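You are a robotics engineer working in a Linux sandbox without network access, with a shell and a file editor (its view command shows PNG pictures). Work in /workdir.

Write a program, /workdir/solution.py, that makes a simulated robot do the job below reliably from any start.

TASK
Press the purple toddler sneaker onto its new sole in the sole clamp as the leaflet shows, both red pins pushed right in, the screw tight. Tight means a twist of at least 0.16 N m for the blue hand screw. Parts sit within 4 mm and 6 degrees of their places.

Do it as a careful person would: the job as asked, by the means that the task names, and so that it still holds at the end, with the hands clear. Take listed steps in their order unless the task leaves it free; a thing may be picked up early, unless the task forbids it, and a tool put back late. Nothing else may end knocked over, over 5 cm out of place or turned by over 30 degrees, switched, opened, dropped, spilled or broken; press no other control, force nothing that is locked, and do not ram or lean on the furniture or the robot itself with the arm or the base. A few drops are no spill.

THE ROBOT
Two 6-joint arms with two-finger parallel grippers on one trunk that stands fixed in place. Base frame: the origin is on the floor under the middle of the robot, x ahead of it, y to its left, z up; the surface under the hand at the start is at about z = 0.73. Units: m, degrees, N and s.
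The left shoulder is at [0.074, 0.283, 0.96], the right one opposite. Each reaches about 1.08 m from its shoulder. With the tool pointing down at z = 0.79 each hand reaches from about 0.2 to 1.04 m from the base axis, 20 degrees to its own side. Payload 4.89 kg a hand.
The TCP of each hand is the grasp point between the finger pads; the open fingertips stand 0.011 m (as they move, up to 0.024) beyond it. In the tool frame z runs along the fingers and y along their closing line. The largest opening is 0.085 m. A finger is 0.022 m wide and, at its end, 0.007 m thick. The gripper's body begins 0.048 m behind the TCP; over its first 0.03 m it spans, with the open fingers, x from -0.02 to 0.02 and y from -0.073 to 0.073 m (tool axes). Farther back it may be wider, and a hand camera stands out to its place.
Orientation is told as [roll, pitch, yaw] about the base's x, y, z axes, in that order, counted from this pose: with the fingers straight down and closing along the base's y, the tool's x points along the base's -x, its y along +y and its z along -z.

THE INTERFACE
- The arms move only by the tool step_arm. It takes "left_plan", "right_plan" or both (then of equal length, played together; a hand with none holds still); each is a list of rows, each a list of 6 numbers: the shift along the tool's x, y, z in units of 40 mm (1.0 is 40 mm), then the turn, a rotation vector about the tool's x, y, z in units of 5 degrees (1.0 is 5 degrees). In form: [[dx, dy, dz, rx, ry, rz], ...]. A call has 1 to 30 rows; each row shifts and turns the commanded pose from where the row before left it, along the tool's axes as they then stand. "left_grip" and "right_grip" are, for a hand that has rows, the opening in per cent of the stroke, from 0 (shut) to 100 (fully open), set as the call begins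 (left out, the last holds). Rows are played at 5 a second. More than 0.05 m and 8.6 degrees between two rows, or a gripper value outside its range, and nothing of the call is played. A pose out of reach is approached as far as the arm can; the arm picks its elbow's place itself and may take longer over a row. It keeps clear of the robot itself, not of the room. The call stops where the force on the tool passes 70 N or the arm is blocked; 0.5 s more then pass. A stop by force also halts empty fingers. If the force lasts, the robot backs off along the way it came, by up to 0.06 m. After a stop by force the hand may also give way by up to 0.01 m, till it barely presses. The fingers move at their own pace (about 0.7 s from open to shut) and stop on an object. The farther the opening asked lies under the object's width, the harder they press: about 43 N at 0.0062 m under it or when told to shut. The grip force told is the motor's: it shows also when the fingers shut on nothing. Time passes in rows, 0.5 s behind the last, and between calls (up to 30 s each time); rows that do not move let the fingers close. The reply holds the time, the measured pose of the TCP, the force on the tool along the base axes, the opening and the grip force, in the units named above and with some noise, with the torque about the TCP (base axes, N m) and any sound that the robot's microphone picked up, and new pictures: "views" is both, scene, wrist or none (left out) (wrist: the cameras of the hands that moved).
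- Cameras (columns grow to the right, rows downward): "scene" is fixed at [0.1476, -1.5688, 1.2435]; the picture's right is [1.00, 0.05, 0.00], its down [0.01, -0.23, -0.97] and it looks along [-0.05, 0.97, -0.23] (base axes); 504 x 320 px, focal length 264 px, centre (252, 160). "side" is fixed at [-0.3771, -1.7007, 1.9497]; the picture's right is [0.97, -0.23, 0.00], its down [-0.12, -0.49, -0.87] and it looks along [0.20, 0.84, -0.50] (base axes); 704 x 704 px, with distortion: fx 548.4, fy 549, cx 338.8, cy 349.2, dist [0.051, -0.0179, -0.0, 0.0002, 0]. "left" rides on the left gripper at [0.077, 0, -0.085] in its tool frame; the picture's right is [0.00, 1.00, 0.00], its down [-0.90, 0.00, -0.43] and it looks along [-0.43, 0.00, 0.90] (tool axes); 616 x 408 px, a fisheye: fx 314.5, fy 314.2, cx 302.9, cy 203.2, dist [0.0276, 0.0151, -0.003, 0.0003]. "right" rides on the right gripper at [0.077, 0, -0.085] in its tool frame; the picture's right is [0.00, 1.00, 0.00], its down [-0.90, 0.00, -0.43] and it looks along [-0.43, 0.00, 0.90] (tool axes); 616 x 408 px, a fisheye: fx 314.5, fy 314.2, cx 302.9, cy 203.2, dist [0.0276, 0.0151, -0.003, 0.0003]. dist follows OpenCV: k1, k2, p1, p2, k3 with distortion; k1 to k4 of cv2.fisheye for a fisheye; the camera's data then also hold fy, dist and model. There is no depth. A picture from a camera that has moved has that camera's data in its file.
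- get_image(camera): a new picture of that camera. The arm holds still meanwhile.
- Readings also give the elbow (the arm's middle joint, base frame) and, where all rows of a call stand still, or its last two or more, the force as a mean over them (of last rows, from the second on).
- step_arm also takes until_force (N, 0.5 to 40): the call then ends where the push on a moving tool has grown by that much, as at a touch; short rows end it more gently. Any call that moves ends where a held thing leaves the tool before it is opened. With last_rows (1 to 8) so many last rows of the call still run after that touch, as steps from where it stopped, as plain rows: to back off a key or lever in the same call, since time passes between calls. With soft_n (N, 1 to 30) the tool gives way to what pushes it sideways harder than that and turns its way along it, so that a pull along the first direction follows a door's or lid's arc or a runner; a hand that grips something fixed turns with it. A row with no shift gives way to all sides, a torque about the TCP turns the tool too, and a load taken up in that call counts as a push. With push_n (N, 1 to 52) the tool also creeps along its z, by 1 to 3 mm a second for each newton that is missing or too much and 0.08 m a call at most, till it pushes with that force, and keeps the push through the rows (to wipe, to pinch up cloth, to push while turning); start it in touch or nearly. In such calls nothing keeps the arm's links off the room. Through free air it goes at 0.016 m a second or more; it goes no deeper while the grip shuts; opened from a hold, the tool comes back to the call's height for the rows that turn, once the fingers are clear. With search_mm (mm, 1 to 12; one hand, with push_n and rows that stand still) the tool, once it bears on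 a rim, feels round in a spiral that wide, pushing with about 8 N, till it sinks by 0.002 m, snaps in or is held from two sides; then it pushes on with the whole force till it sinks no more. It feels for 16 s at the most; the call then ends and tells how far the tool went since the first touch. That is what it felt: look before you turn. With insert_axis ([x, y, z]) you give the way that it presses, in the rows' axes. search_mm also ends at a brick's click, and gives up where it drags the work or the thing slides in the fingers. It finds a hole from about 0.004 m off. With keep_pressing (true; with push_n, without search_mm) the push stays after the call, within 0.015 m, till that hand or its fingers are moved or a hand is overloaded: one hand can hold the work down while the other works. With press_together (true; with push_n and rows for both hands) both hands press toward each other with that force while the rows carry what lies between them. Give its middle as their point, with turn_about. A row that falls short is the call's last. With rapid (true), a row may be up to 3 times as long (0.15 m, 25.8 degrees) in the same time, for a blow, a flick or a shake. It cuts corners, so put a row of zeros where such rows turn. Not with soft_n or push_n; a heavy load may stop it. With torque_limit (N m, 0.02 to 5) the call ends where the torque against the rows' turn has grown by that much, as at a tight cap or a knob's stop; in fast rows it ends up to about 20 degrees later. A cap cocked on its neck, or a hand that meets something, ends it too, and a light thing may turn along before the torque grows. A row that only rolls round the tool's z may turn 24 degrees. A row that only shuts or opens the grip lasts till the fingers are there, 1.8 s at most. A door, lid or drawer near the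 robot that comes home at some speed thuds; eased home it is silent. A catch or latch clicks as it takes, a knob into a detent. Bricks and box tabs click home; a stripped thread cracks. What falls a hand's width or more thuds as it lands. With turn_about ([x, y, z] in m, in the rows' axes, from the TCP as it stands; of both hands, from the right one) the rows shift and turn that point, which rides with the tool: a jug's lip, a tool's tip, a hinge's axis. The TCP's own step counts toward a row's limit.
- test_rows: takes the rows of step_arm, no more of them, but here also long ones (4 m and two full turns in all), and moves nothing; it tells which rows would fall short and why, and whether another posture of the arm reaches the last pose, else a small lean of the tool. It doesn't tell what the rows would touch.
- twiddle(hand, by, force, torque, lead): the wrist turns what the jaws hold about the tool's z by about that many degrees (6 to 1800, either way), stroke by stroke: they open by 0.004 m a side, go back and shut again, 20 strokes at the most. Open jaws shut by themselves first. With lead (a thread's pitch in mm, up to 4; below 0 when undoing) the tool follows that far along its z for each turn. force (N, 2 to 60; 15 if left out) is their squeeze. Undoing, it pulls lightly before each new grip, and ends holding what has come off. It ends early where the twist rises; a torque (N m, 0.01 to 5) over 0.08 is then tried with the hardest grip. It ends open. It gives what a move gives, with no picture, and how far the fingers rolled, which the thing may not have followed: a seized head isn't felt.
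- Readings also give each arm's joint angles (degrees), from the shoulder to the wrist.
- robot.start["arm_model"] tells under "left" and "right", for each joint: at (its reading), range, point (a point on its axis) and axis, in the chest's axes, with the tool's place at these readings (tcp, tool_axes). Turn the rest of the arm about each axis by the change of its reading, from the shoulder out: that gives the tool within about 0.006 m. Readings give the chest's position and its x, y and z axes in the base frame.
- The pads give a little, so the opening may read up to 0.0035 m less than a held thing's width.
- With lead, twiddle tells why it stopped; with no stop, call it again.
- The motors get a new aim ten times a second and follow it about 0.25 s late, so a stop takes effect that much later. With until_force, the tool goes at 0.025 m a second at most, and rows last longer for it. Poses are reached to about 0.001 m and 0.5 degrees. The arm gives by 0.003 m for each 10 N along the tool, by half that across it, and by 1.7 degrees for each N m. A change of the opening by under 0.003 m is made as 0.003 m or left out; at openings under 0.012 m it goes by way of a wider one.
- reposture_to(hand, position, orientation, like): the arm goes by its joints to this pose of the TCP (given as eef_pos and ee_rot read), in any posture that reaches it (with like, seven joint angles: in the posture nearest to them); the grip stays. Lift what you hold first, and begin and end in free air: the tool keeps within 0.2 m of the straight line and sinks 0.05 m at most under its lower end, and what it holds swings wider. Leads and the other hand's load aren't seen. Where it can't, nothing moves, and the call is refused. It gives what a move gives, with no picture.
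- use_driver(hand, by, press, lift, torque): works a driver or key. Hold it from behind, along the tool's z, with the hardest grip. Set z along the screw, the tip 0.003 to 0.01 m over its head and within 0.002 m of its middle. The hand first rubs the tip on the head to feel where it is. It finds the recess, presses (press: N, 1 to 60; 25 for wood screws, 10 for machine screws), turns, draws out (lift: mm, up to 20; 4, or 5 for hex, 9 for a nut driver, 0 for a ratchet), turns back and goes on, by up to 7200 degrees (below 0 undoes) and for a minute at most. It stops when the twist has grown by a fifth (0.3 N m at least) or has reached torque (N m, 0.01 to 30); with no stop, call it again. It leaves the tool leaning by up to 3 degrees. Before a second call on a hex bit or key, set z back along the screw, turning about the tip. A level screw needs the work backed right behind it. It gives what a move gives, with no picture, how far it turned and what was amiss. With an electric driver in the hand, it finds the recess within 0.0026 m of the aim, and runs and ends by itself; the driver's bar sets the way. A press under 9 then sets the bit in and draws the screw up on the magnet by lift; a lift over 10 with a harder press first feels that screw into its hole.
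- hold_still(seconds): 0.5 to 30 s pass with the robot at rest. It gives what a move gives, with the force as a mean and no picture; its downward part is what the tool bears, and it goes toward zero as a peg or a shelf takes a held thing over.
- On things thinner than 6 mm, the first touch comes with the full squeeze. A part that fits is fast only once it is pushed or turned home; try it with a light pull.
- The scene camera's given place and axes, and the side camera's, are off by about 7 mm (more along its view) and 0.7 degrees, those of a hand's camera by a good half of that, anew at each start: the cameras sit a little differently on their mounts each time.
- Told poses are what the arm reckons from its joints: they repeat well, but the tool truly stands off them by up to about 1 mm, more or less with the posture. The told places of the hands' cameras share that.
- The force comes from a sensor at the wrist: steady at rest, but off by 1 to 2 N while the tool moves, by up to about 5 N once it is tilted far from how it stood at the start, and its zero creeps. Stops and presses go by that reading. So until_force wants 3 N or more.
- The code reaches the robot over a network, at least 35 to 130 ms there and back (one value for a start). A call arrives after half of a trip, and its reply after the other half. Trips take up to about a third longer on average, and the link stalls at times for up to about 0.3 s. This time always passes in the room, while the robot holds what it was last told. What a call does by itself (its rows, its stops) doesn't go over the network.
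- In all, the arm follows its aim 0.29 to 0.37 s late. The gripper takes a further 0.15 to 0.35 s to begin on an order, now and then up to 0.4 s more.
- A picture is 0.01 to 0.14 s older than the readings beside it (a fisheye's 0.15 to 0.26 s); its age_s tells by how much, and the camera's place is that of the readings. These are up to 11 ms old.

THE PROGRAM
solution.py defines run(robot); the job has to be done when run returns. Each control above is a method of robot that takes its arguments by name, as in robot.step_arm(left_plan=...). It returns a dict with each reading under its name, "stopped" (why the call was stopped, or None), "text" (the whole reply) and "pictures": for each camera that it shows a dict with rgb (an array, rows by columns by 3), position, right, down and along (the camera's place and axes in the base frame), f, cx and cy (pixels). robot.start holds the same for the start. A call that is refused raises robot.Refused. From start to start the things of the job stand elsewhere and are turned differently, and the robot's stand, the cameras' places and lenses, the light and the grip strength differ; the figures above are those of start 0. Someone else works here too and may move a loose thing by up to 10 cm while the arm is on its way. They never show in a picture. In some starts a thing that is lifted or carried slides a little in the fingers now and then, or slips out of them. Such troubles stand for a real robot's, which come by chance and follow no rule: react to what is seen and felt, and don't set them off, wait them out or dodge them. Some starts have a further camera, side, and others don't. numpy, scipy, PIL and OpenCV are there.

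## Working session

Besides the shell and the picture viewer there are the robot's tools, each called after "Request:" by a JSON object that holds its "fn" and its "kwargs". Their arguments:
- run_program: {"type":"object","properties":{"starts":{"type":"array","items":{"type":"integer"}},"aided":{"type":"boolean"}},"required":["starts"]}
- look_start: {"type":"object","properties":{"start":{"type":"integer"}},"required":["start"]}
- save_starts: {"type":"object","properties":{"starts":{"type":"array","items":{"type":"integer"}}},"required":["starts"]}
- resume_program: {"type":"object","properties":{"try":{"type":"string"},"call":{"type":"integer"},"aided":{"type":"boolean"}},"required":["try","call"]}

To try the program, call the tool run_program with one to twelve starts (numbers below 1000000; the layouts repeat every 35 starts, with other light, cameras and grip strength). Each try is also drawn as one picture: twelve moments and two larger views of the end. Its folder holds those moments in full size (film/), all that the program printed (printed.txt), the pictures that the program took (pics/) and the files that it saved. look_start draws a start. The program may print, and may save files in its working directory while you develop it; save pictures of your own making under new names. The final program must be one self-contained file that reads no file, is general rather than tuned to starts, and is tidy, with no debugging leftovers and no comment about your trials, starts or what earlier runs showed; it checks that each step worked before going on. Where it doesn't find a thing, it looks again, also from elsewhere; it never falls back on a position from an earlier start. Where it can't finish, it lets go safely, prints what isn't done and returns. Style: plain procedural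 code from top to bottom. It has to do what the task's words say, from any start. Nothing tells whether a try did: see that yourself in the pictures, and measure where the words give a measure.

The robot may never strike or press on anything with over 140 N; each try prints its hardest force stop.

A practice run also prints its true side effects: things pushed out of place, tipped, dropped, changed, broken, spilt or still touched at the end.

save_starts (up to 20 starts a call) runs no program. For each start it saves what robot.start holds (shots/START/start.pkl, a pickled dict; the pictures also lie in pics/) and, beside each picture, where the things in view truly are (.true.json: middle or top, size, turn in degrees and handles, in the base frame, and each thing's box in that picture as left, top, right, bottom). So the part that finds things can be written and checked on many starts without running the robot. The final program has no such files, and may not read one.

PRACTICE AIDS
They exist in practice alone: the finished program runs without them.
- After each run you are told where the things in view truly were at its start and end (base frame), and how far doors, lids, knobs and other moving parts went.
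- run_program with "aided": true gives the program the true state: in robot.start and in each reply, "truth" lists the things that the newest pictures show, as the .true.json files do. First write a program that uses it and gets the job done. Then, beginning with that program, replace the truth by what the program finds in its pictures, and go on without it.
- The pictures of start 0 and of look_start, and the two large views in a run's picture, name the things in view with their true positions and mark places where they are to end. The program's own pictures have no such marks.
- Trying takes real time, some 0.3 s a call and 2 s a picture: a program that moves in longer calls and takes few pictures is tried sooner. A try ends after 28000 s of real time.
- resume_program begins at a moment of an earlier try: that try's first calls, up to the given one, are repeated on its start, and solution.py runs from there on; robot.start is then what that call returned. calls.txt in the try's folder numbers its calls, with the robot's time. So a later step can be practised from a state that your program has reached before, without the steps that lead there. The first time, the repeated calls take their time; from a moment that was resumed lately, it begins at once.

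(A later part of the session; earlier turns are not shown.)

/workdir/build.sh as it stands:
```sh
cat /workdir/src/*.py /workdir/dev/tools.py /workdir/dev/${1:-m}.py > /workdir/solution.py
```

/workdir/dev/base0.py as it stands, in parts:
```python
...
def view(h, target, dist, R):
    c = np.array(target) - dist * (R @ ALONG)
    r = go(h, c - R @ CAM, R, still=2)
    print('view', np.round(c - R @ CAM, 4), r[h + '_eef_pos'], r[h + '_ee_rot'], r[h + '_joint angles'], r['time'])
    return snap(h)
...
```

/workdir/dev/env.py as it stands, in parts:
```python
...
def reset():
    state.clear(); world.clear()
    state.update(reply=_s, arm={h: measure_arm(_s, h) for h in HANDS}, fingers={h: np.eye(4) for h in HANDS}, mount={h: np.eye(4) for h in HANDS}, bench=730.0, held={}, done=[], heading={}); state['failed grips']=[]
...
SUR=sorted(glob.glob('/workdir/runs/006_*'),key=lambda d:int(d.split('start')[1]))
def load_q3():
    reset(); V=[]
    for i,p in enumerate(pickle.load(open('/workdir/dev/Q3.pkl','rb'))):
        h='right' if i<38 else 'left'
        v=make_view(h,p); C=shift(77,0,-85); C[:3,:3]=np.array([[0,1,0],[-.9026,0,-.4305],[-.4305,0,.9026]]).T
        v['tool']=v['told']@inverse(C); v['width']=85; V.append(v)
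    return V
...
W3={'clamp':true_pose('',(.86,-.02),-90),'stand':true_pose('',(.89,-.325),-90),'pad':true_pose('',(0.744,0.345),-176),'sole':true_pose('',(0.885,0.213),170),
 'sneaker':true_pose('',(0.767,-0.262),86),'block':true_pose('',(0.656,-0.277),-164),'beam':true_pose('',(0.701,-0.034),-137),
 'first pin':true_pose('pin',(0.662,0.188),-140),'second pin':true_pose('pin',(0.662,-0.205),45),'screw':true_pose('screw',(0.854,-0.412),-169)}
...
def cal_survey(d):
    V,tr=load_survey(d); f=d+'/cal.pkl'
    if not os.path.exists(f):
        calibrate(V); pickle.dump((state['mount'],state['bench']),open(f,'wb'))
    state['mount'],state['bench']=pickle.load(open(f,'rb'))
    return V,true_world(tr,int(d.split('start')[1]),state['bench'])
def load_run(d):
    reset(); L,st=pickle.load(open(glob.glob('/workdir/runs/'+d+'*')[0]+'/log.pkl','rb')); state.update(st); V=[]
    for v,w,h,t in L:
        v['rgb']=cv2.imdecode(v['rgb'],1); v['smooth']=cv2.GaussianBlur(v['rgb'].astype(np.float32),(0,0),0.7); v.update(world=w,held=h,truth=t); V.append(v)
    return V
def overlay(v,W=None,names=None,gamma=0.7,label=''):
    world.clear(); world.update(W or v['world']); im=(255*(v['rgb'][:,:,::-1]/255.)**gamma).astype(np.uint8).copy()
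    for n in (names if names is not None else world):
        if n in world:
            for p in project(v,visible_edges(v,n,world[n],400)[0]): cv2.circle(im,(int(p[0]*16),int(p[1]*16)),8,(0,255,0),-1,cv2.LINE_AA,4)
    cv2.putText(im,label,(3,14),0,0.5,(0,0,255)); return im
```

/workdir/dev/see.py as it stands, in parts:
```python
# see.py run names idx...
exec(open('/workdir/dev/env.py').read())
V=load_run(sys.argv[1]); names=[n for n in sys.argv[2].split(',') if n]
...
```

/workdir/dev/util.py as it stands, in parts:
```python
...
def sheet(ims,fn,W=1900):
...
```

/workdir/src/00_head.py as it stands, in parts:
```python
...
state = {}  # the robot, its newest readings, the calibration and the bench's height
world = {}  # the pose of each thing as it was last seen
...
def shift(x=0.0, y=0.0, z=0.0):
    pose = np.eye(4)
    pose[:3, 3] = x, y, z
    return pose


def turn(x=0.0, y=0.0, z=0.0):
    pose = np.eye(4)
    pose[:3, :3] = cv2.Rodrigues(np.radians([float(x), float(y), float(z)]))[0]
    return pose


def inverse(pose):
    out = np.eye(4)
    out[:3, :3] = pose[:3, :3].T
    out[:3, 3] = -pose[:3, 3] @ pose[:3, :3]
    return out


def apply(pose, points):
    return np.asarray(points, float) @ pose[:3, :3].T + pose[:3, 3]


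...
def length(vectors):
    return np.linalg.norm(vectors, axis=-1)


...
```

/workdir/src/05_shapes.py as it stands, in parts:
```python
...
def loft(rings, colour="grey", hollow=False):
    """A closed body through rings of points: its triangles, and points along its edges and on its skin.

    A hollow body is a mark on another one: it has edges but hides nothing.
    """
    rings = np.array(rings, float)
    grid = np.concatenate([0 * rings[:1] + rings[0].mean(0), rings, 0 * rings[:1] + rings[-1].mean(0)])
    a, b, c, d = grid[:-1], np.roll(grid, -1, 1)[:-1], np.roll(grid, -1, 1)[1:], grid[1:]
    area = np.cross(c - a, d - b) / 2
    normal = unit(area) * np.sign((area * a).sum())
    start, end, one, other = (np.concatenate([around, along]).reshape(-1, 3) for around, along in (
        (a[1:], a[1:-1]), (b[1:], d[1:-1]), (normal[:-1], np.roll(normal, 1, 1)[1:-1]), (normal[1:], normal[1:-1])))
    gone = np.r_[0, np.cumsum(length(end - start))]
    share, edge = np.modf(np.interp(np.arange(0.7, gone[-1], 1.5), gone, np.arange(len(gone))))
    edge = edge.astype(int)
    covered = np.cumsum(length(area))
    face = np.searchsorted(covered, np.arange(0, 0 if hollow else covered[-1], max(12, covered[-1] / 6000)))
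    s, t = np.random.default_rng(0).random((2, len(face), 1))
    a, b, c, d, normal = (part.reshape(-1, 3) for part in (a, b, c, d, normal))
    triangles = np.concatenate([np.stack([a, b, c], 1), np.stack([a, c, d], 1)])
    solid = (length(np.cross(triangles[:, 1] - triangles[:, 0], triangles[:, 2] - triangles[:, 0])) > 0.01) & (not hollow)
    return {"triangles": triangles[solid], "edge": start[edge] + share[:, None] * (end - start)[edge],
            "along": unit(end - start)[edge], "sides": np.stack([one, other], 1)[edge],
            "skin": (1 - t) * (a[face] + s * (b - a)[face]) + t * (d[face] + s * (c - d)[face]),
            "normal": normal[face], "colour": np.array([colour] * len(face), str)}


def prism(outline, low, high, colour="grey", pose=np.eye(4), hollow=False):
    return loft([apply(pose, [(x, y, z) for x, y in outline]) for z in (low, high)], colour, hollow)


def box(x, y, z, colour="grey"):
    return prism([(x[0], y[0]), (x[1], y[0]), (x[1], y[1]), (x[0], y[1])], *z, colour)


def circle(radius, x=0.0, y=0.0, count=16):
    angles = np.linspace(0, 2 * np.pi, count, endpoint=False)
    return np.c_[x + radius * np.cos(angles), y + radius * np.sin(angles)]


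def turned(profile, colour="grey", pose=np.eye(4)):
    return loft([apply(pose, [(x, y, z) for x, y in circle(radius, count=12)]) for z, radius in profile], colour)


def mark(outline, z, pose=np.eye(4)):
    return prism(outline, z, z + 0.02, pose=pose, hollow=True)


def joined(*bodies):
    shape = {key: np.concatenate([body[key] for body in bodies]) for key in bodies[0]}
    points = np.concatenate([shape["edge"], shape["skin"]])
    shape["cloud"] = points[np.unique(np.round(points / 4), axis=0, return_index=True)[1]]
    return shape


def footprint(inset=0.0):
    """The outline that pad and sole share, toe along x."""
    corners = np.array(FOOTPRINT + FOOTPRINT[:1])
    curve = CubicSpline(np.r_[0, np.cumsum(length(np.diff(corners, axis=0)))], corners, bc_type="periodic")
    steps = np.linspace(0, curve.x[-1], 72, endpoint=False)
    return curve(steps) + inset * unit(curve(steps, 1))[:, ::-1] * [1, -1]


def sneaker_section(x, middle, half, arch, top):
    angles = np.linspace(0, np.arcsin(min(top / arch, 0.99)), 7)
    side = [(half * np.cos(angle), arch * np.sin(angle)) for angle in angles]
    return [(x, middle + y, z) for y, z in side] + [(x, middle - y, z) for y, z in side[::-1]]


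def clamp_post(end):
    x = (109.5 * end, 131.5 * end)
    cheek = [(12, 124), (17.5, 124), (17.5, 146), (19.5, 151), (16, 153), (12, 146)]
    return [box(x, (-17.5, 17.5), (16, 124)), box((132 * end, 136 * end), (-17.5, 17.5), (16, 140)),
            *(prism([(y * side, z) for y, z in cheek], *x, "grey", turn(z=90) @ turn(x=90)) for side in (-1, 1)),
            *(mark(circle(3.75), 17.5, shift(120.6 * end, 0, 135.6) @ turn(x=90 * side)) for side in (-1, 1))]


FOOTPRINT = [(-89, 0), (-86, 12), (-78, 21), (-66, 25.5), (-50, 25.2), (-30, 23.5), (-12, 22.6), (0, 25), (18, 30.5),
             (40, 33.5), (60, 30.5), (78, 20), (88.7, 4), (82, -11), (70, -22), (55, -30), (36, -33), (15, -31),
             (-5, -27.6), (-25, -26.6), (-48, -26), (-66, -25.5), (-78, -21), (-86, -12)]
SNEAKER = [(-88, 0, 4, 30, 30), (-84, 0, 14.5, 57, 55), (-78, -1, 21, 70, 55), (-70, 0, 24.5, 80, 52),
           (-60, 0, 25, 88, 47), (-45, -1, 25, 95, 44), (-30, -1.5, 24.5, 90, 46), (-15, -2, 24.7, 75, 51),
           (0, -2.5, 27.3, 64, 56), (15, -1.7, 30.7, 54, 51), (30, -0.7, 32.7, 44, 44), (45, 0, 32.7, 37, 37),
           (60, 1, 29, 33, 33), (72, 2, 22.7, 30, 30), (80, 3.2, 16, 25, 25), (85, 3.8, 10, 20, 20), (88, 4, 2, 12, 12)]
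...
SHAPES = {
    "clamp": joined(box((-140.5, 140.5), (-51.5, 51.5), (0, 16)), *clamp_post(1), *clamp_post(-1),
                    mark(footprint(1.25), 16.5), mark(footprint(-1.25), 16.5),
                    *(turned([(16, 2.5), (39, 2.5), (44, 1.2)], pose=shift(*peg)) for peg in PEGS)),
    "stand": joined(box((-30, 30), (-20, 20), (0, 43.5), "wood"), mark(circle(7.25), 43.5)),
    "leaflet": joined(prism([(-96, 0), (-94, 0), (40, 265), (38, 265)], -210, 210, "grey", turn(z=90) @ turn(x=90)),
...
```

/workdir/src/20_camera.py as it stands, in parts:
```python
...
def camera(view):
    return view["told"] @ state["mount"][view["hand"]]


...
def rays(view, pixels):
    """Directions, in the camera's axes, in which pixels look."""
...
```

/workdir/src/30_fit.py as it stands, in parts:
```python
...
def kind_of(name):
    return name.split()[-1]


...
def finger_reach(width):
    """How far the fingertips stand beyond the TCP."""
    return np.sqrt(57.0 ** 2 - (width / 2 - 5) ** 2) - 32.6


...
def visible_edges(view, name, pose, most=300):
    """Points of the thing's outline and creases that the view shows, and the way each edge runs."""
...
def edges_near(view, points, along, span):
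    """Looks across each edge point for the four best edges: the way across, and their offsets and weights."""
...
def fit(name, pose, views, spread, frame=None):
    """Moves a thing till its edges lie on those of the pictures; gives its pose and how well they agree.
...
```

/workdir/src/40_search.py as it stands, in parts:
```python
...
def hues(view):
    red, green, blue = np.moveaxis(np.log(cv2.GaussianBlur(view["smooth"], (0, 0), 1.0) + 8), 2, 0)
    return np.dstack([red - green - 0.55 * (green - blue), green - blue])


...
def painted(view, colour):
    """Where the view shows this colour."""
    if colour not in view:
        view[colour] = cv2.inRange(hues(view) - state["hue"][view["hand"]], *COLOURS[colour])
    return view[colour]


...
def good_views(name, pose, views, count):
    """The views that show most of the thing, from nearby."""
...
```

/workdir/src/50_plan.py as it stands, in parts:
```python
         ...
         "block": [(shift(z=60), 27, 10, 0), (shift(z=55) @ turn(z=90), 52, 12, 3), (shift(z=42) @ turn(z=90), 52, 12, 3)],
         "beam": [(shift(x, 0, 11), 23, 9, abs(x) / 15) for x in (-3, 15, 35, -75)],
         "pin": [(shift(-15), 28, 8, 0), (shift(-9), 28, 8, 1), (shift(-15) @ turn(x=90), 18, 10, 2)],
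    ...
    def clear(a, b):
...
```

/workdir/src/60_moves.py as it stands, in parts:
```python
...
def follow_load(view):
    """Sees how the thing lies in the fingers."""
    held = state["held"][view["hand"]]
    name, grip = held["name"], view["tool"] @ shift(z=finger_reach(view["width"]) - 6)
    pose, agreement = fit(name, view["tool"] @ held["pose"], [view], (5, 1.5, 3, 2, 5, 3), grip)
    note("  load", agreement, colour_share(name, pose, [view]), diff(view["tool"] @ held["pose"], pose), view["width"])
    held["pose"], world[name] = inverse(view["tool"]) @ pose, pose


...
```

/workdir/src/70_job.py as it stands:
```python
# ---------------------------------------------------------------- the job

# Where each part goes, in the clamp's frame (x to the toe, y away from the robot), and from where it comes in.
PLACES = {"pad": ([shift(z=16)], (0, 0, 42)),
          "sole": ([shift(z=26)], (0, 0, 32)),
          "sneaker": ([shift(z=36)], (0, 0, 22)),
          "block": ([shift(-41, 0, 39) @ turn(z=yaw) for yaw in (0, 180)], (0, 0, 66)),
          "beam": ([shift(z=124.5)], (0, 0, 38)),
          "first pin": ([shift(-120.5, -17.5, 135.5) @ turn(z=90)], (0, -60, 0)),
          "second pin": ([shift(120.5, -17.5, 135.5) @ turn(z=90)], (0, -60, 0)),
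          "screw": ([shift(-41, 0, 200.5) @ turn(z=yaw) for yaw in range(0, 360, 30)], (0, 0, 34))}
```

Request:
{"fn": "run_program", "kwargs": {"starts": [10], "aided": true}}

```text
start 10: the program ran to its end; ended at 114 s after 41 calls; force stops 0; side effects: sp foam is still touched; picture: runs/008_start10/film.png
truly, at the start (base frame, m): shaped foam pad middle [0.746, 0.384, 0.735], turned -179.0 degrees; small white sole middle [0.825, 0.232, 0.735], turned 22.0 degrees; purple toddler sneaker middle [0.795, -0.219, 0.758], turned 0.0 degrees; wooden pressing block middle [0.636, -0.279, 0.765], turned -68.0 degrees; cross beam middle [0.77, -0.029, 0.745], turned -94.0 degrees; red lock pin middle [0.653, 0.159, 0.739], turned -122.0 degrees; red lock pin middle [0.653, -0.106, 0.739], turned -14.0 degrees; blue hand screw middle [0.808, -0.382, 0.742], turned 117.0 degrees; small polishing brush middle [0.74, 0.465, 0.741], turned 0.0 degrees
truly, at the end (base frame, m): shaped foam pad middle [0.746, 0.384, 0.764], turned -179.0 degrees; small white sole middle [0.825, 0.232, 0.735], turned 22.0 degrees; purple toddler sneaker middle [0.795, -0.219, 0.758], turned 0.0 degrees; wooden pressing block middle [0.636, -0.279, 0.765], turned -68.0 degrees; cross beam middle [0.77, -0.029, 0.745], turned -94.0 degrees; red lock pin middle [0.653, 0.159, 0.739], turned -122.0 degrees; red lock pin middle [0.653, -0.106, 0.739], turned -14.0 degrees; blue hand screw middle [0.808, -0.382, 0.742], turned 117.0 degrees; small polishing brush middle [0.74, 0.465, 0.741], turned 0.0 degrees; blue kit box right side middle [0.793, 0.581, 0.731], turned to 0.0 degrees (shut 90.0, open 0.0); blue kit box right front ear middle [0.702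, 0.581, 0.731], turned to -0.0 degrees (shut 90.0, open 0.0); blue kit box right back ear middle [0.882, 0.581, 0.731], turned to 0.0 degrees (shut 90.0, open 0.0); blue kit box right lid wing middle [0.969, 0.591, 0.731], turned to 0.0 degrees (shut 90.0, open 0.0); blue kit box middle [0.793, 0.7, 0.731], turned -90.0 degrees; blue kit box front wall middle [0.704, 0.7, 0.731], turned to -0.0 degrees (shut 90.0, open 0.0); blue kit box wall top middle [0.678, 0.7, 0.731], turned to -0.0 degrees (shut 90.0, open 0.0)
truly, parts that move: blue kit box right front ear turns from 90 (shut) to 0 (open) degrees: -0 at the start, -0 to -0 on the way, -0 at the end; blue kit box inner wall turns from 90 (shut) to 0 (open) degrees: 0 at the start, 0 to 0 on the way, 0 at the end; blue kit box wall top turns from 90 (shut) to 0 (open) degrees: -0 at the start, -0 to -0 on the way, -0 at the end; blue kit box front wall turns from 90 (shut) to 0 (open) degrees: -0 at the start, -0 to -0 on the way, -0 at the end; blue kit box right side turns from 90 (shut) to 0 (open) degrees: 0 at the start, 0 to 0 on the way, 0 at the end; blue kit box right back ear turns from 90 (shut) to 0 (open) degrees: 0 at the start, 0 to 0 on the way, 0 at the end; blue kit box right lid wing turns from 90 (shut) to 0 (open) degrees: 0 at the start, 0 to 0 on the way, 0 at the end; blue kit box back wall turns from 90 (shut) to 0 (open) degrees: -0 at the start, -0 to -0 on the way, -0 at the end
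```

```bash
cd /workdir && cat runs/008_start10/notes.txt
```

```text
[c33 v13] SNAP pad
[c35 v14] pick pad 0.45 [-0.53  0.22  0.    0.    0.   -0.14]
[c38 v15]   down 0.30 [-0.33 -0.34  0.    0.    0.    0.17] [-0.19  0.53 -0.31 -0.1   0.3   0.41] [-0.6  -0.56  0.41]
[c39 v15]   shut 44.70 6.50 [-0.92 -0.26  2.31]
[c41 v16]   load 0.25 [0.94 0.93] [  2.32   0.84 -11.08   0.15  12.66   1.77] 44.40
[c41 v16] Traceback (most recent call last):
  File "solution.py", line 1046, in run
    pick(name,plan); set_down(name,plan)
                     ~~~~~~~~^^^^^^^^^^^
  File "solution.py", line 980, in set_down
    travel(hand, nudged(plan["goal"], way) @ inverse(state["held"][hand]["pose"]))
    ~~~~~~^^^^^^^^^^^^^^^^^^^^^^^^^^^^^^^^^^^^^^^^^^^^^^^^^^^^^^^^^^^^^^^^^^^^^^^^
  File "solution.py", line 882, in travel
    raise Setback("there is no free way for the %s hand" % hand)
<run_path>.Setback: there is no free way for the left hand
```

```bash
cd /workdir/dev && cat > /tmp/a.py <<'E'
exec(open('env.py').read())
V=load_run('008'); v=V[16]; P=v['tool']@v['held']['left']['pose']
grip=v["tool"] @ shift(z=finger_reach(v["width"]) - 6)
Q,a=fit('pad',P,[v],(5,1.5,3,2,5,3),grip)
ims=[overlay(v,{'pad':P},[]),overlay(v,{'pad':P}),overlay(v,{'pad':Q})]
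h=hues(v)-state['hue']['left']; ims.append(np.uint8(np.clip(h[...,0]*1500+80,0,255))); ims.append(painted(v,'tan'))
sheet(ims,'../v/a.png')
E
python /tmp/a.py
```

```text
(no output)
```

View /workdir/v/a.png

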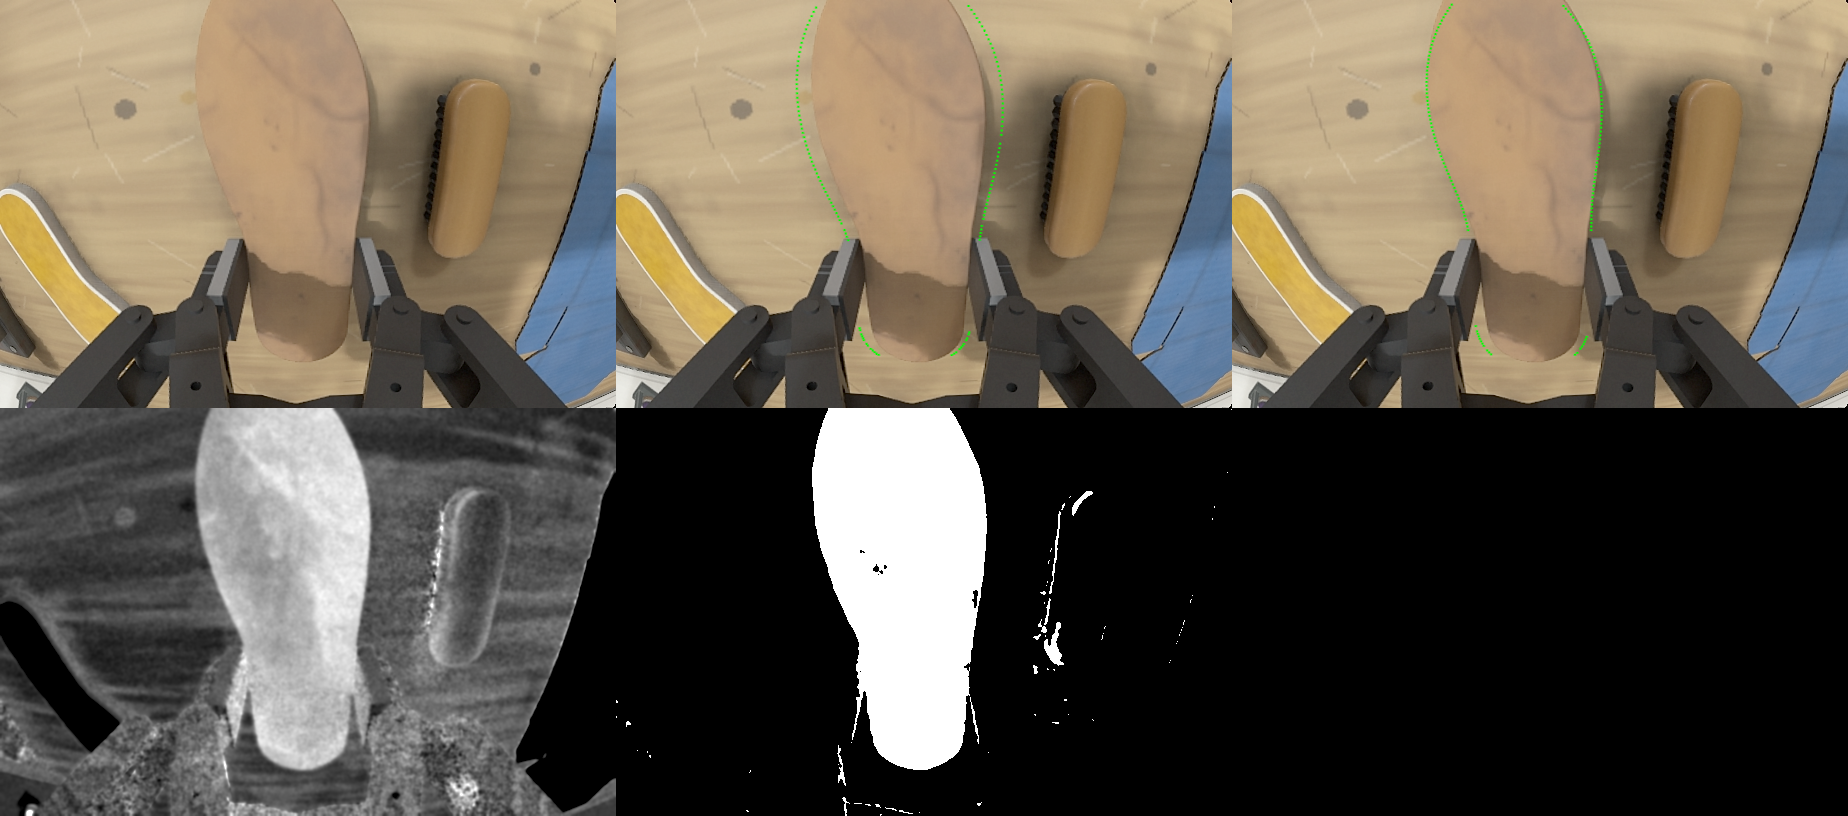

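```bash
cd /workdir/dev && cat > /tmp/a.py <<'E'
exec(open('env.py').read())
V=load_run('008')
ims=[]
for i in (15,16):
    v=V[i]; P=v['tool']@V[16]['held']['left']['pose']
    m=cv2.morphologyEx(painted(v,'tan'),cv2.MORPH_OPEN,np.ones((5,5)))
    c=max(cv2.findContours(m,cv2.RETR_EXTERNAL,cv2.CHAIN_APPROX_NONE)[0],key=len)[:,0].astype(float)
    C=inverse(P)@camera(v); d=rays(v,c)@C[:3,:3].T; X=C[:3,3]+d*((10-C[2,3])/d[:,2])[:,None]
    print(i,'heel',X[:,0].min(),[(u,X[abs(X[:,0]-u)<1,1].min().round(1),X[abs(X[:,0]-u)<1,1].max().round(1)) for u in (-66,0,18,40,60,66)])
    print([t for t in v['truth'] if 'foam' in t['name']])
E
python /tmp/a.py | sed 's/np.float64//g'
```

```text
15 heel -87.24506407816838 [(-66, (-26.2), (25.2)), (0, (-28.7), (25.3)), (18, (-30.9), (30.6)), (40, (-31.5), (33.2)), (60, (-26.3), (30.4)), (66, (-23.3), (28.5))]
[{'name': 'shaped foam pad', 'centre': [0.746, 0.384, 0.735], 'size': [0.178, 0.067, 0.01], 'yaw': -179.0, 'tilt': 0, 'foot_top_z': [0.73, 0.74]}]
16 heel -86.27127488256693 [(-66, (-22.5), (19.6)), (0, (-24.9), (20.8)), (18, (-27.1), (25.2)), (40, (-27.2), (27.8)), (60, (-22.2), (25.7)), (66, (-19.6), (23.9))]
[{'name': 'shaped foam pad', 'centre': [0.746, 0.384, 0.764], 'size': [0.178, 0.067, 0.01], 'yaw': -179.0, 'tilt': 0, 'foot_top_z': [0.759, 0.769]}]
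```

```bash
cd /workdir/dev && cat > refine.py <<'E'
exec(open('/workdir/dev/env.py').read())
def freeze(v):
    v=dict(v); v['told']=camera(v); return v
def gather(names,far=340,per=3,sur=SUR):
    D={n:[] for n in names}; sets=[]
    V=load_q3(); sets.append(([freeze(v) for v in V],dict(W3),9))
    for d in sur:
        V,W=cal_survey(d); sets.append(([freeze(v) for v in V],W,per))
        keep=set()
    reset()
    for V,W,n in sets:
        world.clear(); world.update(W)
        for name in W:
            if kind_of(name) in names:
                vs=[v for v in good_views(name,W[name],V,n) if length(camera(v)[:3,3]-W[name][:3,3])<far]
                if not vs: continue
                P,q=fit(name,W[name],good_views(name,W[name],V,6),[1.5,1.5,0,0,0,2])
                for v in vs: D[kind_of(name)].append([v,P,name,W,P])
    return D
def refit(D,s=0.6):
    for d in D:
        world.clear(); world.update(d[3]); d[1]=fit(d[2],d[4],[d[0]],[s,s,0,0,0,0.2])[0]
def score(D):
    t=0
    for v,P,name,W,_ in D:
        world.clear(); e,a=visible_edges(v,name,P,2000)
        if len(e)<5: continue
        n,pl,w=edges_near(v,e,a,4); t+=(w/(1+(pl/1.2)**2)).max(1).mean()
    return t/len(D)
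def descend(D,kind,build,p,steps,mask=None,move=True):
    p=np.array(p,float)
    def f(p): SHAPES[kind]=build(p); return score(D)
    for st in steps:
        f(p)
        if move: refit(D)
        best=f(p); b0=best
        for i in np.ndindex(p.shape):
            m=1 if mask is None else mask[i]
            if not m: continue
            for sg in (1,-1):
                q=p.copy(); q[i]+=sg*st*m; s=f(q)
                if s>best+1e-4: best,p=s,q; break
        print(kind,st,round(b0,4),round(best,4),flush=True)
    f(p); print(np.round(p,1).tolist()); return p
E
cat > /tmp/a.py <<'E'
exec(open('refine.py').read())
D=gather(['clamp','pad','sole'],330,2,SUR[:6])
def b(p):
    global FOOTPRINT; FOOTPRINT=[tuple(x) for x in p]; return joined(prism(footprint(0.3),0.4,9.7,'yellow'),mark(footprint(3),10))
p=descend(D['sole'],'sole',b,FOOTPRINT,[0.6,0.4,0.25,0.15])
descend(D['sole'],'sole',lambda p:joined(loft([np.c_[footprint(p[0]),[p[1]]*72],np.c_[footprint(p[2]),[p[3]]*72]],'yellow'),mark(footprint(p[4]),p[5])),[0.3,0.4,0.3,9.7,3,10],[0.4,0.2,0.2,0.1])
descend(D['pad'],'pad',lambda p:joined(loft([np.c_[footprint(p[0]),[p[1]]*72],np.c_[footprint(p[2]),[p[3]]*72]],'tan')),[0.3,0.4,0.3,9.7],[0.4,0.2,0.2,0.1])
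refit(D['clamp'])
f=lambda i,p:apply(shift(p[2],p[3])@turn(z=p[4]),np.c_[footprint(i),[0]*72])[:,:2]
descend(D['clamp'],'clamp',lambda p:joined(mark(f(p[0],p),p[5]),mark(f(p[1],p),p[5])),[1.25,-1.25,0,0,0,16.5],[0.4,0.2,0.2,0.1],move=False)
print(footprint().min(0),footprint().max(0))
E
cat > /tmp/b.py <<'E'
exec(open('refine.py').read())
D=gather(['pin','screw','block','beam','sneaker'],330,2,SUR[:6])
descend(D['pin'],'pin',lambda p:joined(box((-9-p[0],-9+p[0]),(-p[1],p[1]),(-p[2],p[2]),'red'),turned([(0,p[3]),(p[4],p[3]),(p[5],p[6])],pose=turn(y=90))),[8.5,13.5,8.5,3,42,47,1.75],[0.4,0.2,0.2,0.1])
descend(D['screw'],'screw',lambda p:joined(box((-p[0],p[0]),(-p[1],p[1]),(-p[2],p[2]),'blue'),turned([(p[3],p[4]),(p[5],p[4]),(p[5],p[6]),(p[7],p[6]),(p[7],p[8]),(p[9],p[8]),(p[9],p[10]),(-7,p[10])])),[7.3,27.3,6.3,-66,4.5,-45,5.5,-24,11,-19,7.5],[0.5,0.4,0.2,0.2,0.1])
descend(D['block'],'block',lambda p:joined(prism([(x+p[0]*np.sign(x),y) for x,y in circle(p[1],count=48)[1::2]],p[2],p[3],'wood')),[12.5,13.6,0.5,69.5],[0.4,0.2,0.2,0.1])
descend(D['beam'],'beam',lambda p:joined(box((-p[0],p[0]),(-p[1],p[1]),(p[8],p[2])),prism(circle(p[3],count=6),22,p[4],'yellow',shift(p[5])@turn(z=30)),mark(circle(p[6],p[5]),p[4]),*(mark(circle(3.75),p[1],shift(p[7]*e,0,11)@turn(x=90*s)) for e in(-1,1) for s in(-1,1))),[130.75,11.5,22,12.6,31,-41,6,120,0],[0.4,0.2,0.2,0.1])
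m=np.ones((len(SNEAKER),5))*[0,0.6,0.7,3,1.5]; m[[0,-1],0]=1
descend(D['sneaker'],'sneaker',lambda p:joined(loft([sneaker_section(*r) for r in p],'purple')),SNEAKER,[1,0.7,0.5,0.3],m)
E
export OMP_NUM_THREADS=1 OPENBLAS_NUM_THREADS=1; time (python /tmp/a.py > /tmp/a.txt & python /tmp/b.py > /tmp/b.txt; wait); cat /tmp/a.txt /tmp/b.txt
```

```text
sole 0.6 0.5923 0.6183
sole 0.4 0.6209 0.6248
sole 0.25 0.6253 0.6276
sole 0.15 0.6275 0.6285
[[-89.4, 0.0], [-86.0, 12.0], [-78.0, 21.0], [-66.0, 25.5], [-49.6, 25.2], [-30.0, 23.5], [-12.0, 22.6], [-0.2, 25.0], [18.0, 30.5], [40.0, 33.8], [60.0, 30.5], [78.8, 20.6], [88.1, 4.0], [82.0, -11.0], [69.0, -22.0], [54.4, -29.2], [36.0, -32.0], [14.0, -31.0], [-5.6, -28.2], [-25.6, -27.1], [-48.4, -25.8], [-65.0, -24.9], [-78.4, -21.0], [-86.2, -11.8]]
sole 0.4 0.6281 0.7354
sole 0.2 0.7435 0.7628
sole 0.2 0.7637 0.77
sole 0.1 0.7706 0.7718
[0.7, 0.0, -0.5, 9.8, 3.5, 9.8]
pad 0.4 0.5302 0.5352
pad 0.2 0.5362 0.5418
pad 0.2 0.5424 0.5424
pad 0.1 0.5424 0.5424
[0.3, 1.0, 0.1, 9.9]
pin 0.4 0.5222 0.5425
pin 0.2 0.5489 0.5552
pin 0.2 0.5593 0.564
pin 0.1 0.5653 0.5671
[8.7, 13.5, 8.1, 2.1, 42.4, 46.6, 1.8]
screw 0.5 0.4593 0.481
screw 0.4 0.4884 0.4964
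screw 0.2 0.4965 0.4989
screw 0.2 0.4984 0.5043
screw 0.1 0.5049 0.5064
[6.4, 27.2, 7.0, -64.9, 4.5, -44.5, 5.3, -24.5, 10.9, -19.5, 7.0]
block 0.4 0.516 0.5309
block 0.2 0.5326 0.5357
block 0.2 0.5389 0.5452
block 0.1 0.5463 0.5474
[12.7, 13.4, 1.4, 68.8]
beam 0.4 0.5554 0.6168
beam 0.2 0.6229 0.6375Traceback (most recent call last):
  File "/tmp/b.py", line 6, in <module>
    descend(D['beam'],'beam',lambda p:joined(box((-p[0],p[0]),(-p[1],p[1]),(p[8],p[2])),prism(circle(p[3],count=6),22,p[4],'yellow',shift(p[5])@turn(z=30)),mark(circle(p[6],p[5]),p[4]),*(mark(circle(3.75),p[1],shift(p[7]*e,0,11)@turn(x=90*s)) for e in(-1,1) for s in(-1,1))),[130.75,11.5,22,12.6,31,-41,6,120,0],[0.4,0.2,0.2,0.1])
    ~~~~~~~^^^^^^^^^^^^^^^^^^^^^^^^^^^^^^^^^^^^^^^^^^^^^^^^^^^^^^^^^^^^^^^^^^^^^^^^^^^^^^^^^^^^^^^^^^^^^^^^^^^^^^^^^^^^^^^^^^^^^^^^^^^^^^^^^^^^^^^^^^^^^^^^^^^^^^^^^^^^^^^^^^^^^^^^^^^^^^^^^^^^^^^^^^^^^^^^^^^^^^^^^^^^^^^^^^^^^^^^^^^^^^^^^^^^^^^^^^^^^^^^^^^^^^^^^^^^^^^^^^^^^^^^^^^^^^^^^^^^^^^^^^^^^^^^^^^^^^^^^^^^^^^^^^^^^^^^^^^^^^^
  File "<string>", line 41, in descend
  File "<string>", line 32, in f
  File "/tmp/b.py", line 6, in <lambda>
    descend(D['beam'],'beam',lambda p:joined(box((-p[0],p[0]),(-p[1],p[1]),(p[8],p[2])),prism(circle(p[3],count=6),22,p[4],'yellow',shift(p[5])@turn(z=30)),mark(circle(p[6],p[5]),p[4]),*(mark(circle(3.75),p[1],shift(p[7]*e,0,11)@turn(x=90*s)) for e in(-1,1) for s in(-1,1))),[130.75,11.5,22,12.6,31,-41,6,120,0],[0.4,0.2,0.2,0.1])
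                                             ~~~^^^^^^^^^^^^^^^^^^^^^^^^^^^^^^^^^^^^^^^
  File "/workdir/src/05_shapes.py", line 35, in box
    return prism([(x[0], y[0]), (x[1], y[0]), (x[1], y[1]), (x[0], y[1])], *z, colour)
  File "/workdir/src/05_shapes.py", line 31, in prism
    return loft([apply(pose, [(x, y, z) for x, y in outline]) for z in (low, high)], colour, hollow)
  File "/workdir/src/05_shapes.py", line 24, in loft
    return {"triangles": triangles[solid], "edge": start[edge] + share[:, None] * (end - start)[edge],
                                                   ~~~~~^^^^^^
IndexError: index 12 is out of bounds for axis 0 with size 12
Traceback (most recent call last):
  File "/tmp/a.py", line 10, in <module>
    descend(D['clamp'],'clamp',lambda p:joined(mark(f(p[0],p),p[5]),mark(f(p[1],p),p[5])),[1.25,-1.25,0,0,0,16.5],[0.4,0.2,0.2,0.1],move=False)
    ~~~~~~~^^^^^^^^^^^^^^^^^^^^^^^^^^^^^^^^^^^^^^^^^^^^^^^^^^^^^^^^^^^^^^^^^^^^^^^^^^^^^^^^^^^^^^^^^^^^^^^^^^^^^^^^^^^^^^^^^^^^^^^^^^^^^^^^^^^^
  File "<string>", line 34, in descend
  File "<string>", line 32, in f
  File "<string>", line 26, in score
  File "/workdir/src/30_fit.py", line 76, in visible_edges
    chosen = chosen[in_sight(view, lifted, {**world, name: pose})]
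                    ~~~~~~~~^^^^^^^^^^^^^^^^^^^^^^^^^^^^^^^^^^^^^
  File "/workdir/src/30_fit.py", line 57, in in_sight
    middle = (corners.min((0, 1)) + corners.max((0, 1))) / 2
              ~~~~~~~~~~~^^^^^^^^
ValueError: zero-size array to reduction operation minimum which has no identity

real	0m28.392s
user	0m48.723s
sys	0m1.611s
```

```bash
cd /workdir && python - <<'E'
p='/workdir/src/05_shapes.py'; s=open(p).read()
s=s.replace("np.arange(0.7, gone[-1], 1.5)","np.arange(0.7, gone[-1] - 0.1, 1.5)")
a=s.index('FOOTPRINT = ['); b=s.index('SNEAKER = [')
s=s[:a]+'''FOOTPRINT = [(-89.2, 0), (-86, 12), (-78, 21), (-66, 25.5), (-50, 25.2), (-30, 23.5), (-12, 22.6), (0, 25), (18, 30.5),
             (40, 33.7), (60, 30.5), (78.6, 20.4), (88.4, 4), (82, -11), (69, -22), (54.4, -29.2), (36, -32.2), (14, -31),
             (-5.6, -28.2), (-25.6, -27), (-48, -25.8), (-65, -25), (-78.3, -21), (-86.2, -11.8)]
'''+s[b:]
open(p,'w').write(s)
E
cd dev; sed -i '3,7d' /tmp/a.py; sed -i 's/lambda p:joined(mark/lambda p:joined(box((0,1),(0,1),(0,1)),mark/' /tmp/a.py; sed -i '3,5d' /tmp/b.py
cat >> /tmp/a.py <<'E'
def b(p):
    B=[box((-p[0],p[0]),(-p[1],p[1]),(p[2],p[3]))]
    for end in(1,-1):
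        x=(p[4]*end,p[5]*end); cheek=[(p[6],p[7]),(p[8],p[7]),(p[8],p[9]),(p[10],p[11]),(p[12],p[13]),(p[6],p[14])]
        B+=[box(x,(-p[8],p[8]),(16,p[7])),box((p[15]*end,p[16]*end),(-p[17],p[17]),(16,p[18])),*(prism([(y * side, z) for y, z in cheek], *x, "grey", turn(z=90) @ turn(x=90)) for side in (-1, 1))]
    return joined(*B)
descend(D['clamp'],'clamp',b,[140.5,51.5,0,16,109.5,131.5,12,124,17.5,146,19.5,151,16,153,146,132,136,17.5,140],[0.6,0.4,0.2,0.2,0.1],move=False)
descend(D['clamp'],'clamp',lambda p:joined(box((0,1),(0,1),(0,1)),*(mark(circle(p[0]),17.5,shift(p[1]*e+p[3],0,p[2])@turn(x=90)) for e in(1,-1))),[3.75,120.6,135.6,0],[0.4,0.2,0.2,0.1],move=False)
E
export OMP_NUM_THREADS=1 OPENBLAS_NUM_THREADS=1; time (python /tmp/a.py > /tmp/a.txt & python /tmp/b.py > /tmp/b.txt; wait); cat /tmp/a.txt /tmp/b.txt
```

```text
clamp 0.4 0.6504 0.6924
clamp 0.2 0.6924 0.6974
clamp 0.2 0.6974 0.6974
clamp 0.1 0.6974 0.6992
[1.2, -1.7, 0.3, 0.0, 0.0, 16.8]
[-89.2  -32.25] [88.38 33.69]
clamp 0.6 0.4791 0.5349
clamp 0.4 0.5349 0.5424
clamp 0.2 0.5424 0.5468
clamp 0.2 0.5468 0.5477
clamp 0.1 0.5477 0.5481
[141.7, 51.7, 1.5, 15.2, 109.5, 130.9, 12.6, 124.6, 18.1, 146.2, 19.5, 151.6, 15.8, 153.2, 145.4, 131.0, 136.2, 17.5, 139.6]
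clamp 0.4 0.2954 0.321
clamp 0.2 0.321 0.3409
clamp 0.2 0.3409 0.3409
clamp 0.1 0.3409 0.3469
[3.4, 120.8, 135.5, -0.1]
beam 0.4 0.5554 0.6168
beam 0.2 0.6229 0.6375
beam 0.2 0.6388 0.6388
beam 0.1 0.6388 0.639
[131.0, 12.1, 21.9, 12.4, 31.0, -41.0, 6.0, 120.0, 0.6]
sneaker 1 0.5602 0.6011
sneaker 0.7 0.6053 0.6292
sneaker 0.5 0.6304 0.6359
sneaker 0.3 0.6363 0.6381
[[-88.0, 0.2, 4.0, 30.0, 30.0], [-84.0, -0.4, 14.5, 57.0, 55.0], [-78.0, -0.4, 21.7, 73.0, 55.0], [-70.0, 0.0, 24.5, 83.0, 52.0], [-60.0, 0.0, 25.0, 88.9, 45.5], [-45.0, -1.0, 25.0, 94.1, 41.4], [-30.0, -2.4, 25.2, 90.9, 43.8], [-15.0, -3.3, 24.6, 78.6, 50.0], [0.0, -2.7, 26.1, 69.1, 56.0], [15.0, -1.5, 30.0, 51.9, 50.2], [30.0, -0.4, 32.0, 47.0, 45.5], [45.0, 0.2, 32.0, 37.0, 35.5], [60.0, 1.0, 29.0, 33.0, 32.0], [72.0, 2.0, 22.7, 30.0, 30.0], [80.0, 2.8, 16.5, 25.0, 25.0], [85.0, 3.8, 9.5, 20.0, 20.0], [88.0, 3.4, 2.0, 12.0, 12.0]]
real	0m42.402s
user	0m56.412s
sys	0m1.629s
```

```bash
cd /workdir && python - <<'E'
p='/workdir/src/05_shapes.py'; s=open(p).read()
a=s.index('def clamp_post'); b=s.index('FOOTPRINT = [')
s=s[:a]+'''def clamp_post(end):
    x = (109.7 * end, 131.1 * end)
    cheek = [(12.6, 124.5), (18, 124.5), (18, 146.2), (19.5, 151.6), (15.8, 153.2), (12.6, 145.4)]
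    return [box(x, (-18, 18), (16, 124.5)), box((131.7 * end, 136.1 * end), (-17.7, 17.7), (16, 139.7)),
            *(prism([(y * side, z) for y, z in cheek], *x, pose=turn(z=90) @ turn(x=90)) for side in (-1, 1)),
            *(mark(circle(3.5), 18, shift(120.6 * end, 0, 135.5) @ turn(x=90 * side)) for side in (-1, 1))]


'''+s[b:]
a=s.index('SNEAKER = [')
s=s[:a]+'''SNEAKER = [(-88, 0, 4, 30, 30), (-84, -0.3, 14.5, 57, 55), (-78, -0.3, 21.7, 73, 55), (-70, 0, 24.5, 83, 52),
           (-60, 0, 25, 89, 45.5), (-45, -1, 25, 94, 41.5), (-30, -2.3, 25, 91, 44), (-15, -3, 24.7, 79, 50),
           (0, -2.6, 26.2, 69, 56), (15, -1.5, 30, 52, 50), (30, -0.4, 32, 47, 45.5), (45, 0.2, 32, 37, 35.5),
           (60, 1, 29, 33, 32), (72, 2, 22.7, 30, 30), (80, 2.8, 16.5, 25, 25), (85, 3.8, 9.5, 20, 20),
           (88, 3.6, 2, 12, 12)]
SCREW = [(-65.3, 4.5), (-44.5, 4.5), (-44.5, 5.4), (-24.3, 5.4), (-24.3, 11), (-19.3, 11), (-19.3, 7.2), (-7, 7.2)]
PEGS = [(-63, 30), (-63, -29), (37, 38), (37, -37), (-93, 0), (93, 4)]
STADIUM = [(x + 12.6 * np.sign(x), y) for x, y in circle(13.4, count=48)[1::2]]
SHAPES = {
    "clamp": joined(box((-141.7, 141.7), (-51.7, 51.7), (1, 15.4)), *clamp_post(1), *clamp_post(-1),
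                    mark(footprint(1.1), 16.7), mark(footprint(-1.5), 16.7),
                    *(turned([(16, 2.5), (39, 2.5), (44, 1.2)], pose=shift(*peg)) for peg in PEGS)),
    "stand": joined(box((-29.7, 29.7), (-19.7, 19.7), (0, 43.5), "wood"), mark(circle(7.25), 43.5)),
    "leaflet": joined(prism([(-96, 0), (-94, 0), (40, 265), (38, 265)], -210, 210, pose=turn(z=90) @ turn(x=90)),
                      box((-210, 210), (-94, 96), (0, 2))),
    "brush": joined(box((-42, 42), (-13, 13), (11, 21), "wood"), box((-38, 38), (-11, 11), (0, 11))),
    "pad": joined(prism(footprint(0.1), 0.7, 9.9, "tan")),
    "sole": joined(prism(footprint(), 0.3, 9.8, "yellow"), mark(footprint(3.2), 9.8)),
    "sneaker": joined(loft([sneaker_section(*row) for row in SNEAKER], "purple")),
    "block": joined(prism(STADIUM, 1.2, 68.8, "wood")),
    "beam": joined(box((-131, 131), (-12, 12), (0.4, 21.9)),
                   prism(circle(12.4, count=6), 22, 31, "yellow", shift(-41) @ turn(z=30)), mark(circle(6, -41), 31),
                   *(mark(circle(3.6), 12, shift(120.3 * end, 0, 11) @ turn(x=90 * side))
                     for end in (-1, 1) for side in (-1, 1))),
    "pin": joined(box((-17.7, -0.3), (-13.5, 13.5), (-8.2, 8.2), "red"),
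                  turned([(0, 2.9), (42.3, 2.9), (46.8, 1.8)], pose=turn(y=90))),
    "screw": joined(box((-6.7, 6.7), (-27.2, 27.2), (-6.8, 6.8), "blue"), turned(SCREW)),
}


'''
open(p,'w').write(s)
p='/workdir/src/60_moves.py'; s=open(p).read()
s=s.replace('''    pose, agreement = fit(name, view["tool"] @ held["pose"], [view], (5, 1.5, 3, 2, 5, 3), grip)
''','''    squash = np.diag([1, view["width"] / (held["width"] + 2) if name == "pad" else 1, 1, 1])
    pose, agreement = fit(name, view["tool"] @ held["pose"] @ squash, [view], (5, 1.5, 3, 2, 5, 3), grip)
    pose = pose @ np.linalg.inv(squash)
''')
open(p,'w').write(s)
p='/workdir/src/50_plan.py'; s=open(p).read()
s=s.replace("(shift(x, 0, 11), 23, 9,","(shift(x, 0, 11), 24, 9,")
open(p,'w').write(s)
p='/workdir/src/70_job.py'; s=open(p).read()
s=s.replace("-17.5,","-18,")
open(p,'w').write(s)
E
sh build.sh
```

```text
(no output)
```

Request:
{"fn": "run_program", "kwargs": {"starts": [10], "aided": true}}

```text
start 10: the program ran to its end; ended at 101 s after 33 calls; force stops 0; side effects: none; picture: runs/009_start10/film.png
truly, at the start (base frame, m): shaped foam pad middle [0.746, 0.384, 0.735], turned -179.0 degrees; small white sole middle [0.825, 0.232, 0.735], turned 22.0 degrees; purple toddler sneaker middle [0.795, -0.219, 0.758], turned 0.0 degrees; wooden pressing block middle [0.636, -0.279, 0.765], turned -68.0 degrees; cross beam middle [0.77, -0.029, 0.745], turned -94.0 degrees; red lock pin middle [0.653, 0.159, 0.739], turned -122.0 degrees; red lock pin middle [0.653, -0.106, 0.739], turned -14.0 degrees; blue hand screw middle [0.808, -0.382, 0.742], turned 117.0 degrees; small polishing brush middle [0.74, 0.465, 0.741], turned 0.0 degrees
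truly, at the end (base frame, m): shaped foam pad middle [0.81, 0.333, 0.735], turned 178.0 degrees; small white sole middle [0.825, 0.232, 0.735], turned 22.0 degrees; purple toddler sneaker middle [0.795, -0.219, 0.758], turned 0.0 degrees; wooden pressing block middle [0.636, -0.279, 0.765], turned -68.0 degrees; cross beam middle [0.77, -0.029, 0.745], turned -94.0 degrees; red lock pin middle [0.653, 0.159, 0.739], turned -122.0 degrees; red lock pin middle [0.653, -0.106, 0.739], turned -14.0 degrees; blue hand screw middle [0.808, -0.382, 0.742], turned 117.0 degrees; small polishing brush middle [0.74, 0.465, 0.741], turned 0.0 degrees; blue kit box right side middle [0.793, 0.581, 0.731], turned to 0.0 degrees (shut 90.0, open 0.0); blue kit box right front ear middle [0.702, 0.581, 0.731], turned to -0.0 degrees (shut 90.0, open 0.0); blue kit box right back ear middle [0.882, 0.581, 0.731], turned to 0.0 degrees (shut 90.0, open 0.0); blue kit box right lid wing middle [0.969, 0.591, 0.731], turned to 0.0 degrees (shut 90.0, open 0.0); blue kit box middle [0.793, 0.7, 0.731], turned -90.0 degrees; blue kit box front wall middle [0.704, 0.7, 0.731], turned to -0.0 degrees (shut 90.0, open 0.0); blue kit box wall top middle [0.678, 0.7, 0.731], turned to -0.0 degrees (shut 90.0, open 0.0)
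truly, parts that move: blue kit box right front ear turns from 90 (shut) to 0 (open) degrees: -0 at the start, -0 to -0 on the way, -0 at the end; blue kit box inner wall turns from 90 (shut) to 0 (open) degrees: 0 at the start, 0 to 0 on the way, 0 at the end; blue kit box wall top turns from 90 (shut) to 0 (open) degrees: -0 at the start, -0 to -0 on the way, -0 at the end; blue kit box front wall turns from 90 (shut) to 0 (open) degrees: -0 at the start, -0 to -0 on the way, -0 at the end; blue kit box right side turns from 90 (shut) to 0 (open) degrees: 0 at the start, 0 to 0 on the way, 0 at the end; blue kit box right back ear turns from 90 (shut) to 0 (open) degrees: 0 at the start, 0 to 0 on the way, 0 at the end; blue kit box right lid wing turns from 90 (shut) to 0 (open) degrees: 0 at the start, 0 to 0 on the way, 0 at the end
```

```bash
cd /workdir && cat runs/009_start10/notes.txt
```

```text
[c31 v13] SNAP pad
[c33 v14] pick pad 0.00 [-3.9  -2.59  0.    0.    0.    3.83]
[c33 v14] Traceback (most recent call last):
  File "solution.py", line 1049, in run
    pick(name,plan); set_down(name,plan)
    ~~~~^^^^^^^^^^^
  File "solution.py", line 936, in pick
    raise Setback("the %s is no longer where it was" % name)
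<run_path>.Setback: the pad is no longer where it was
```

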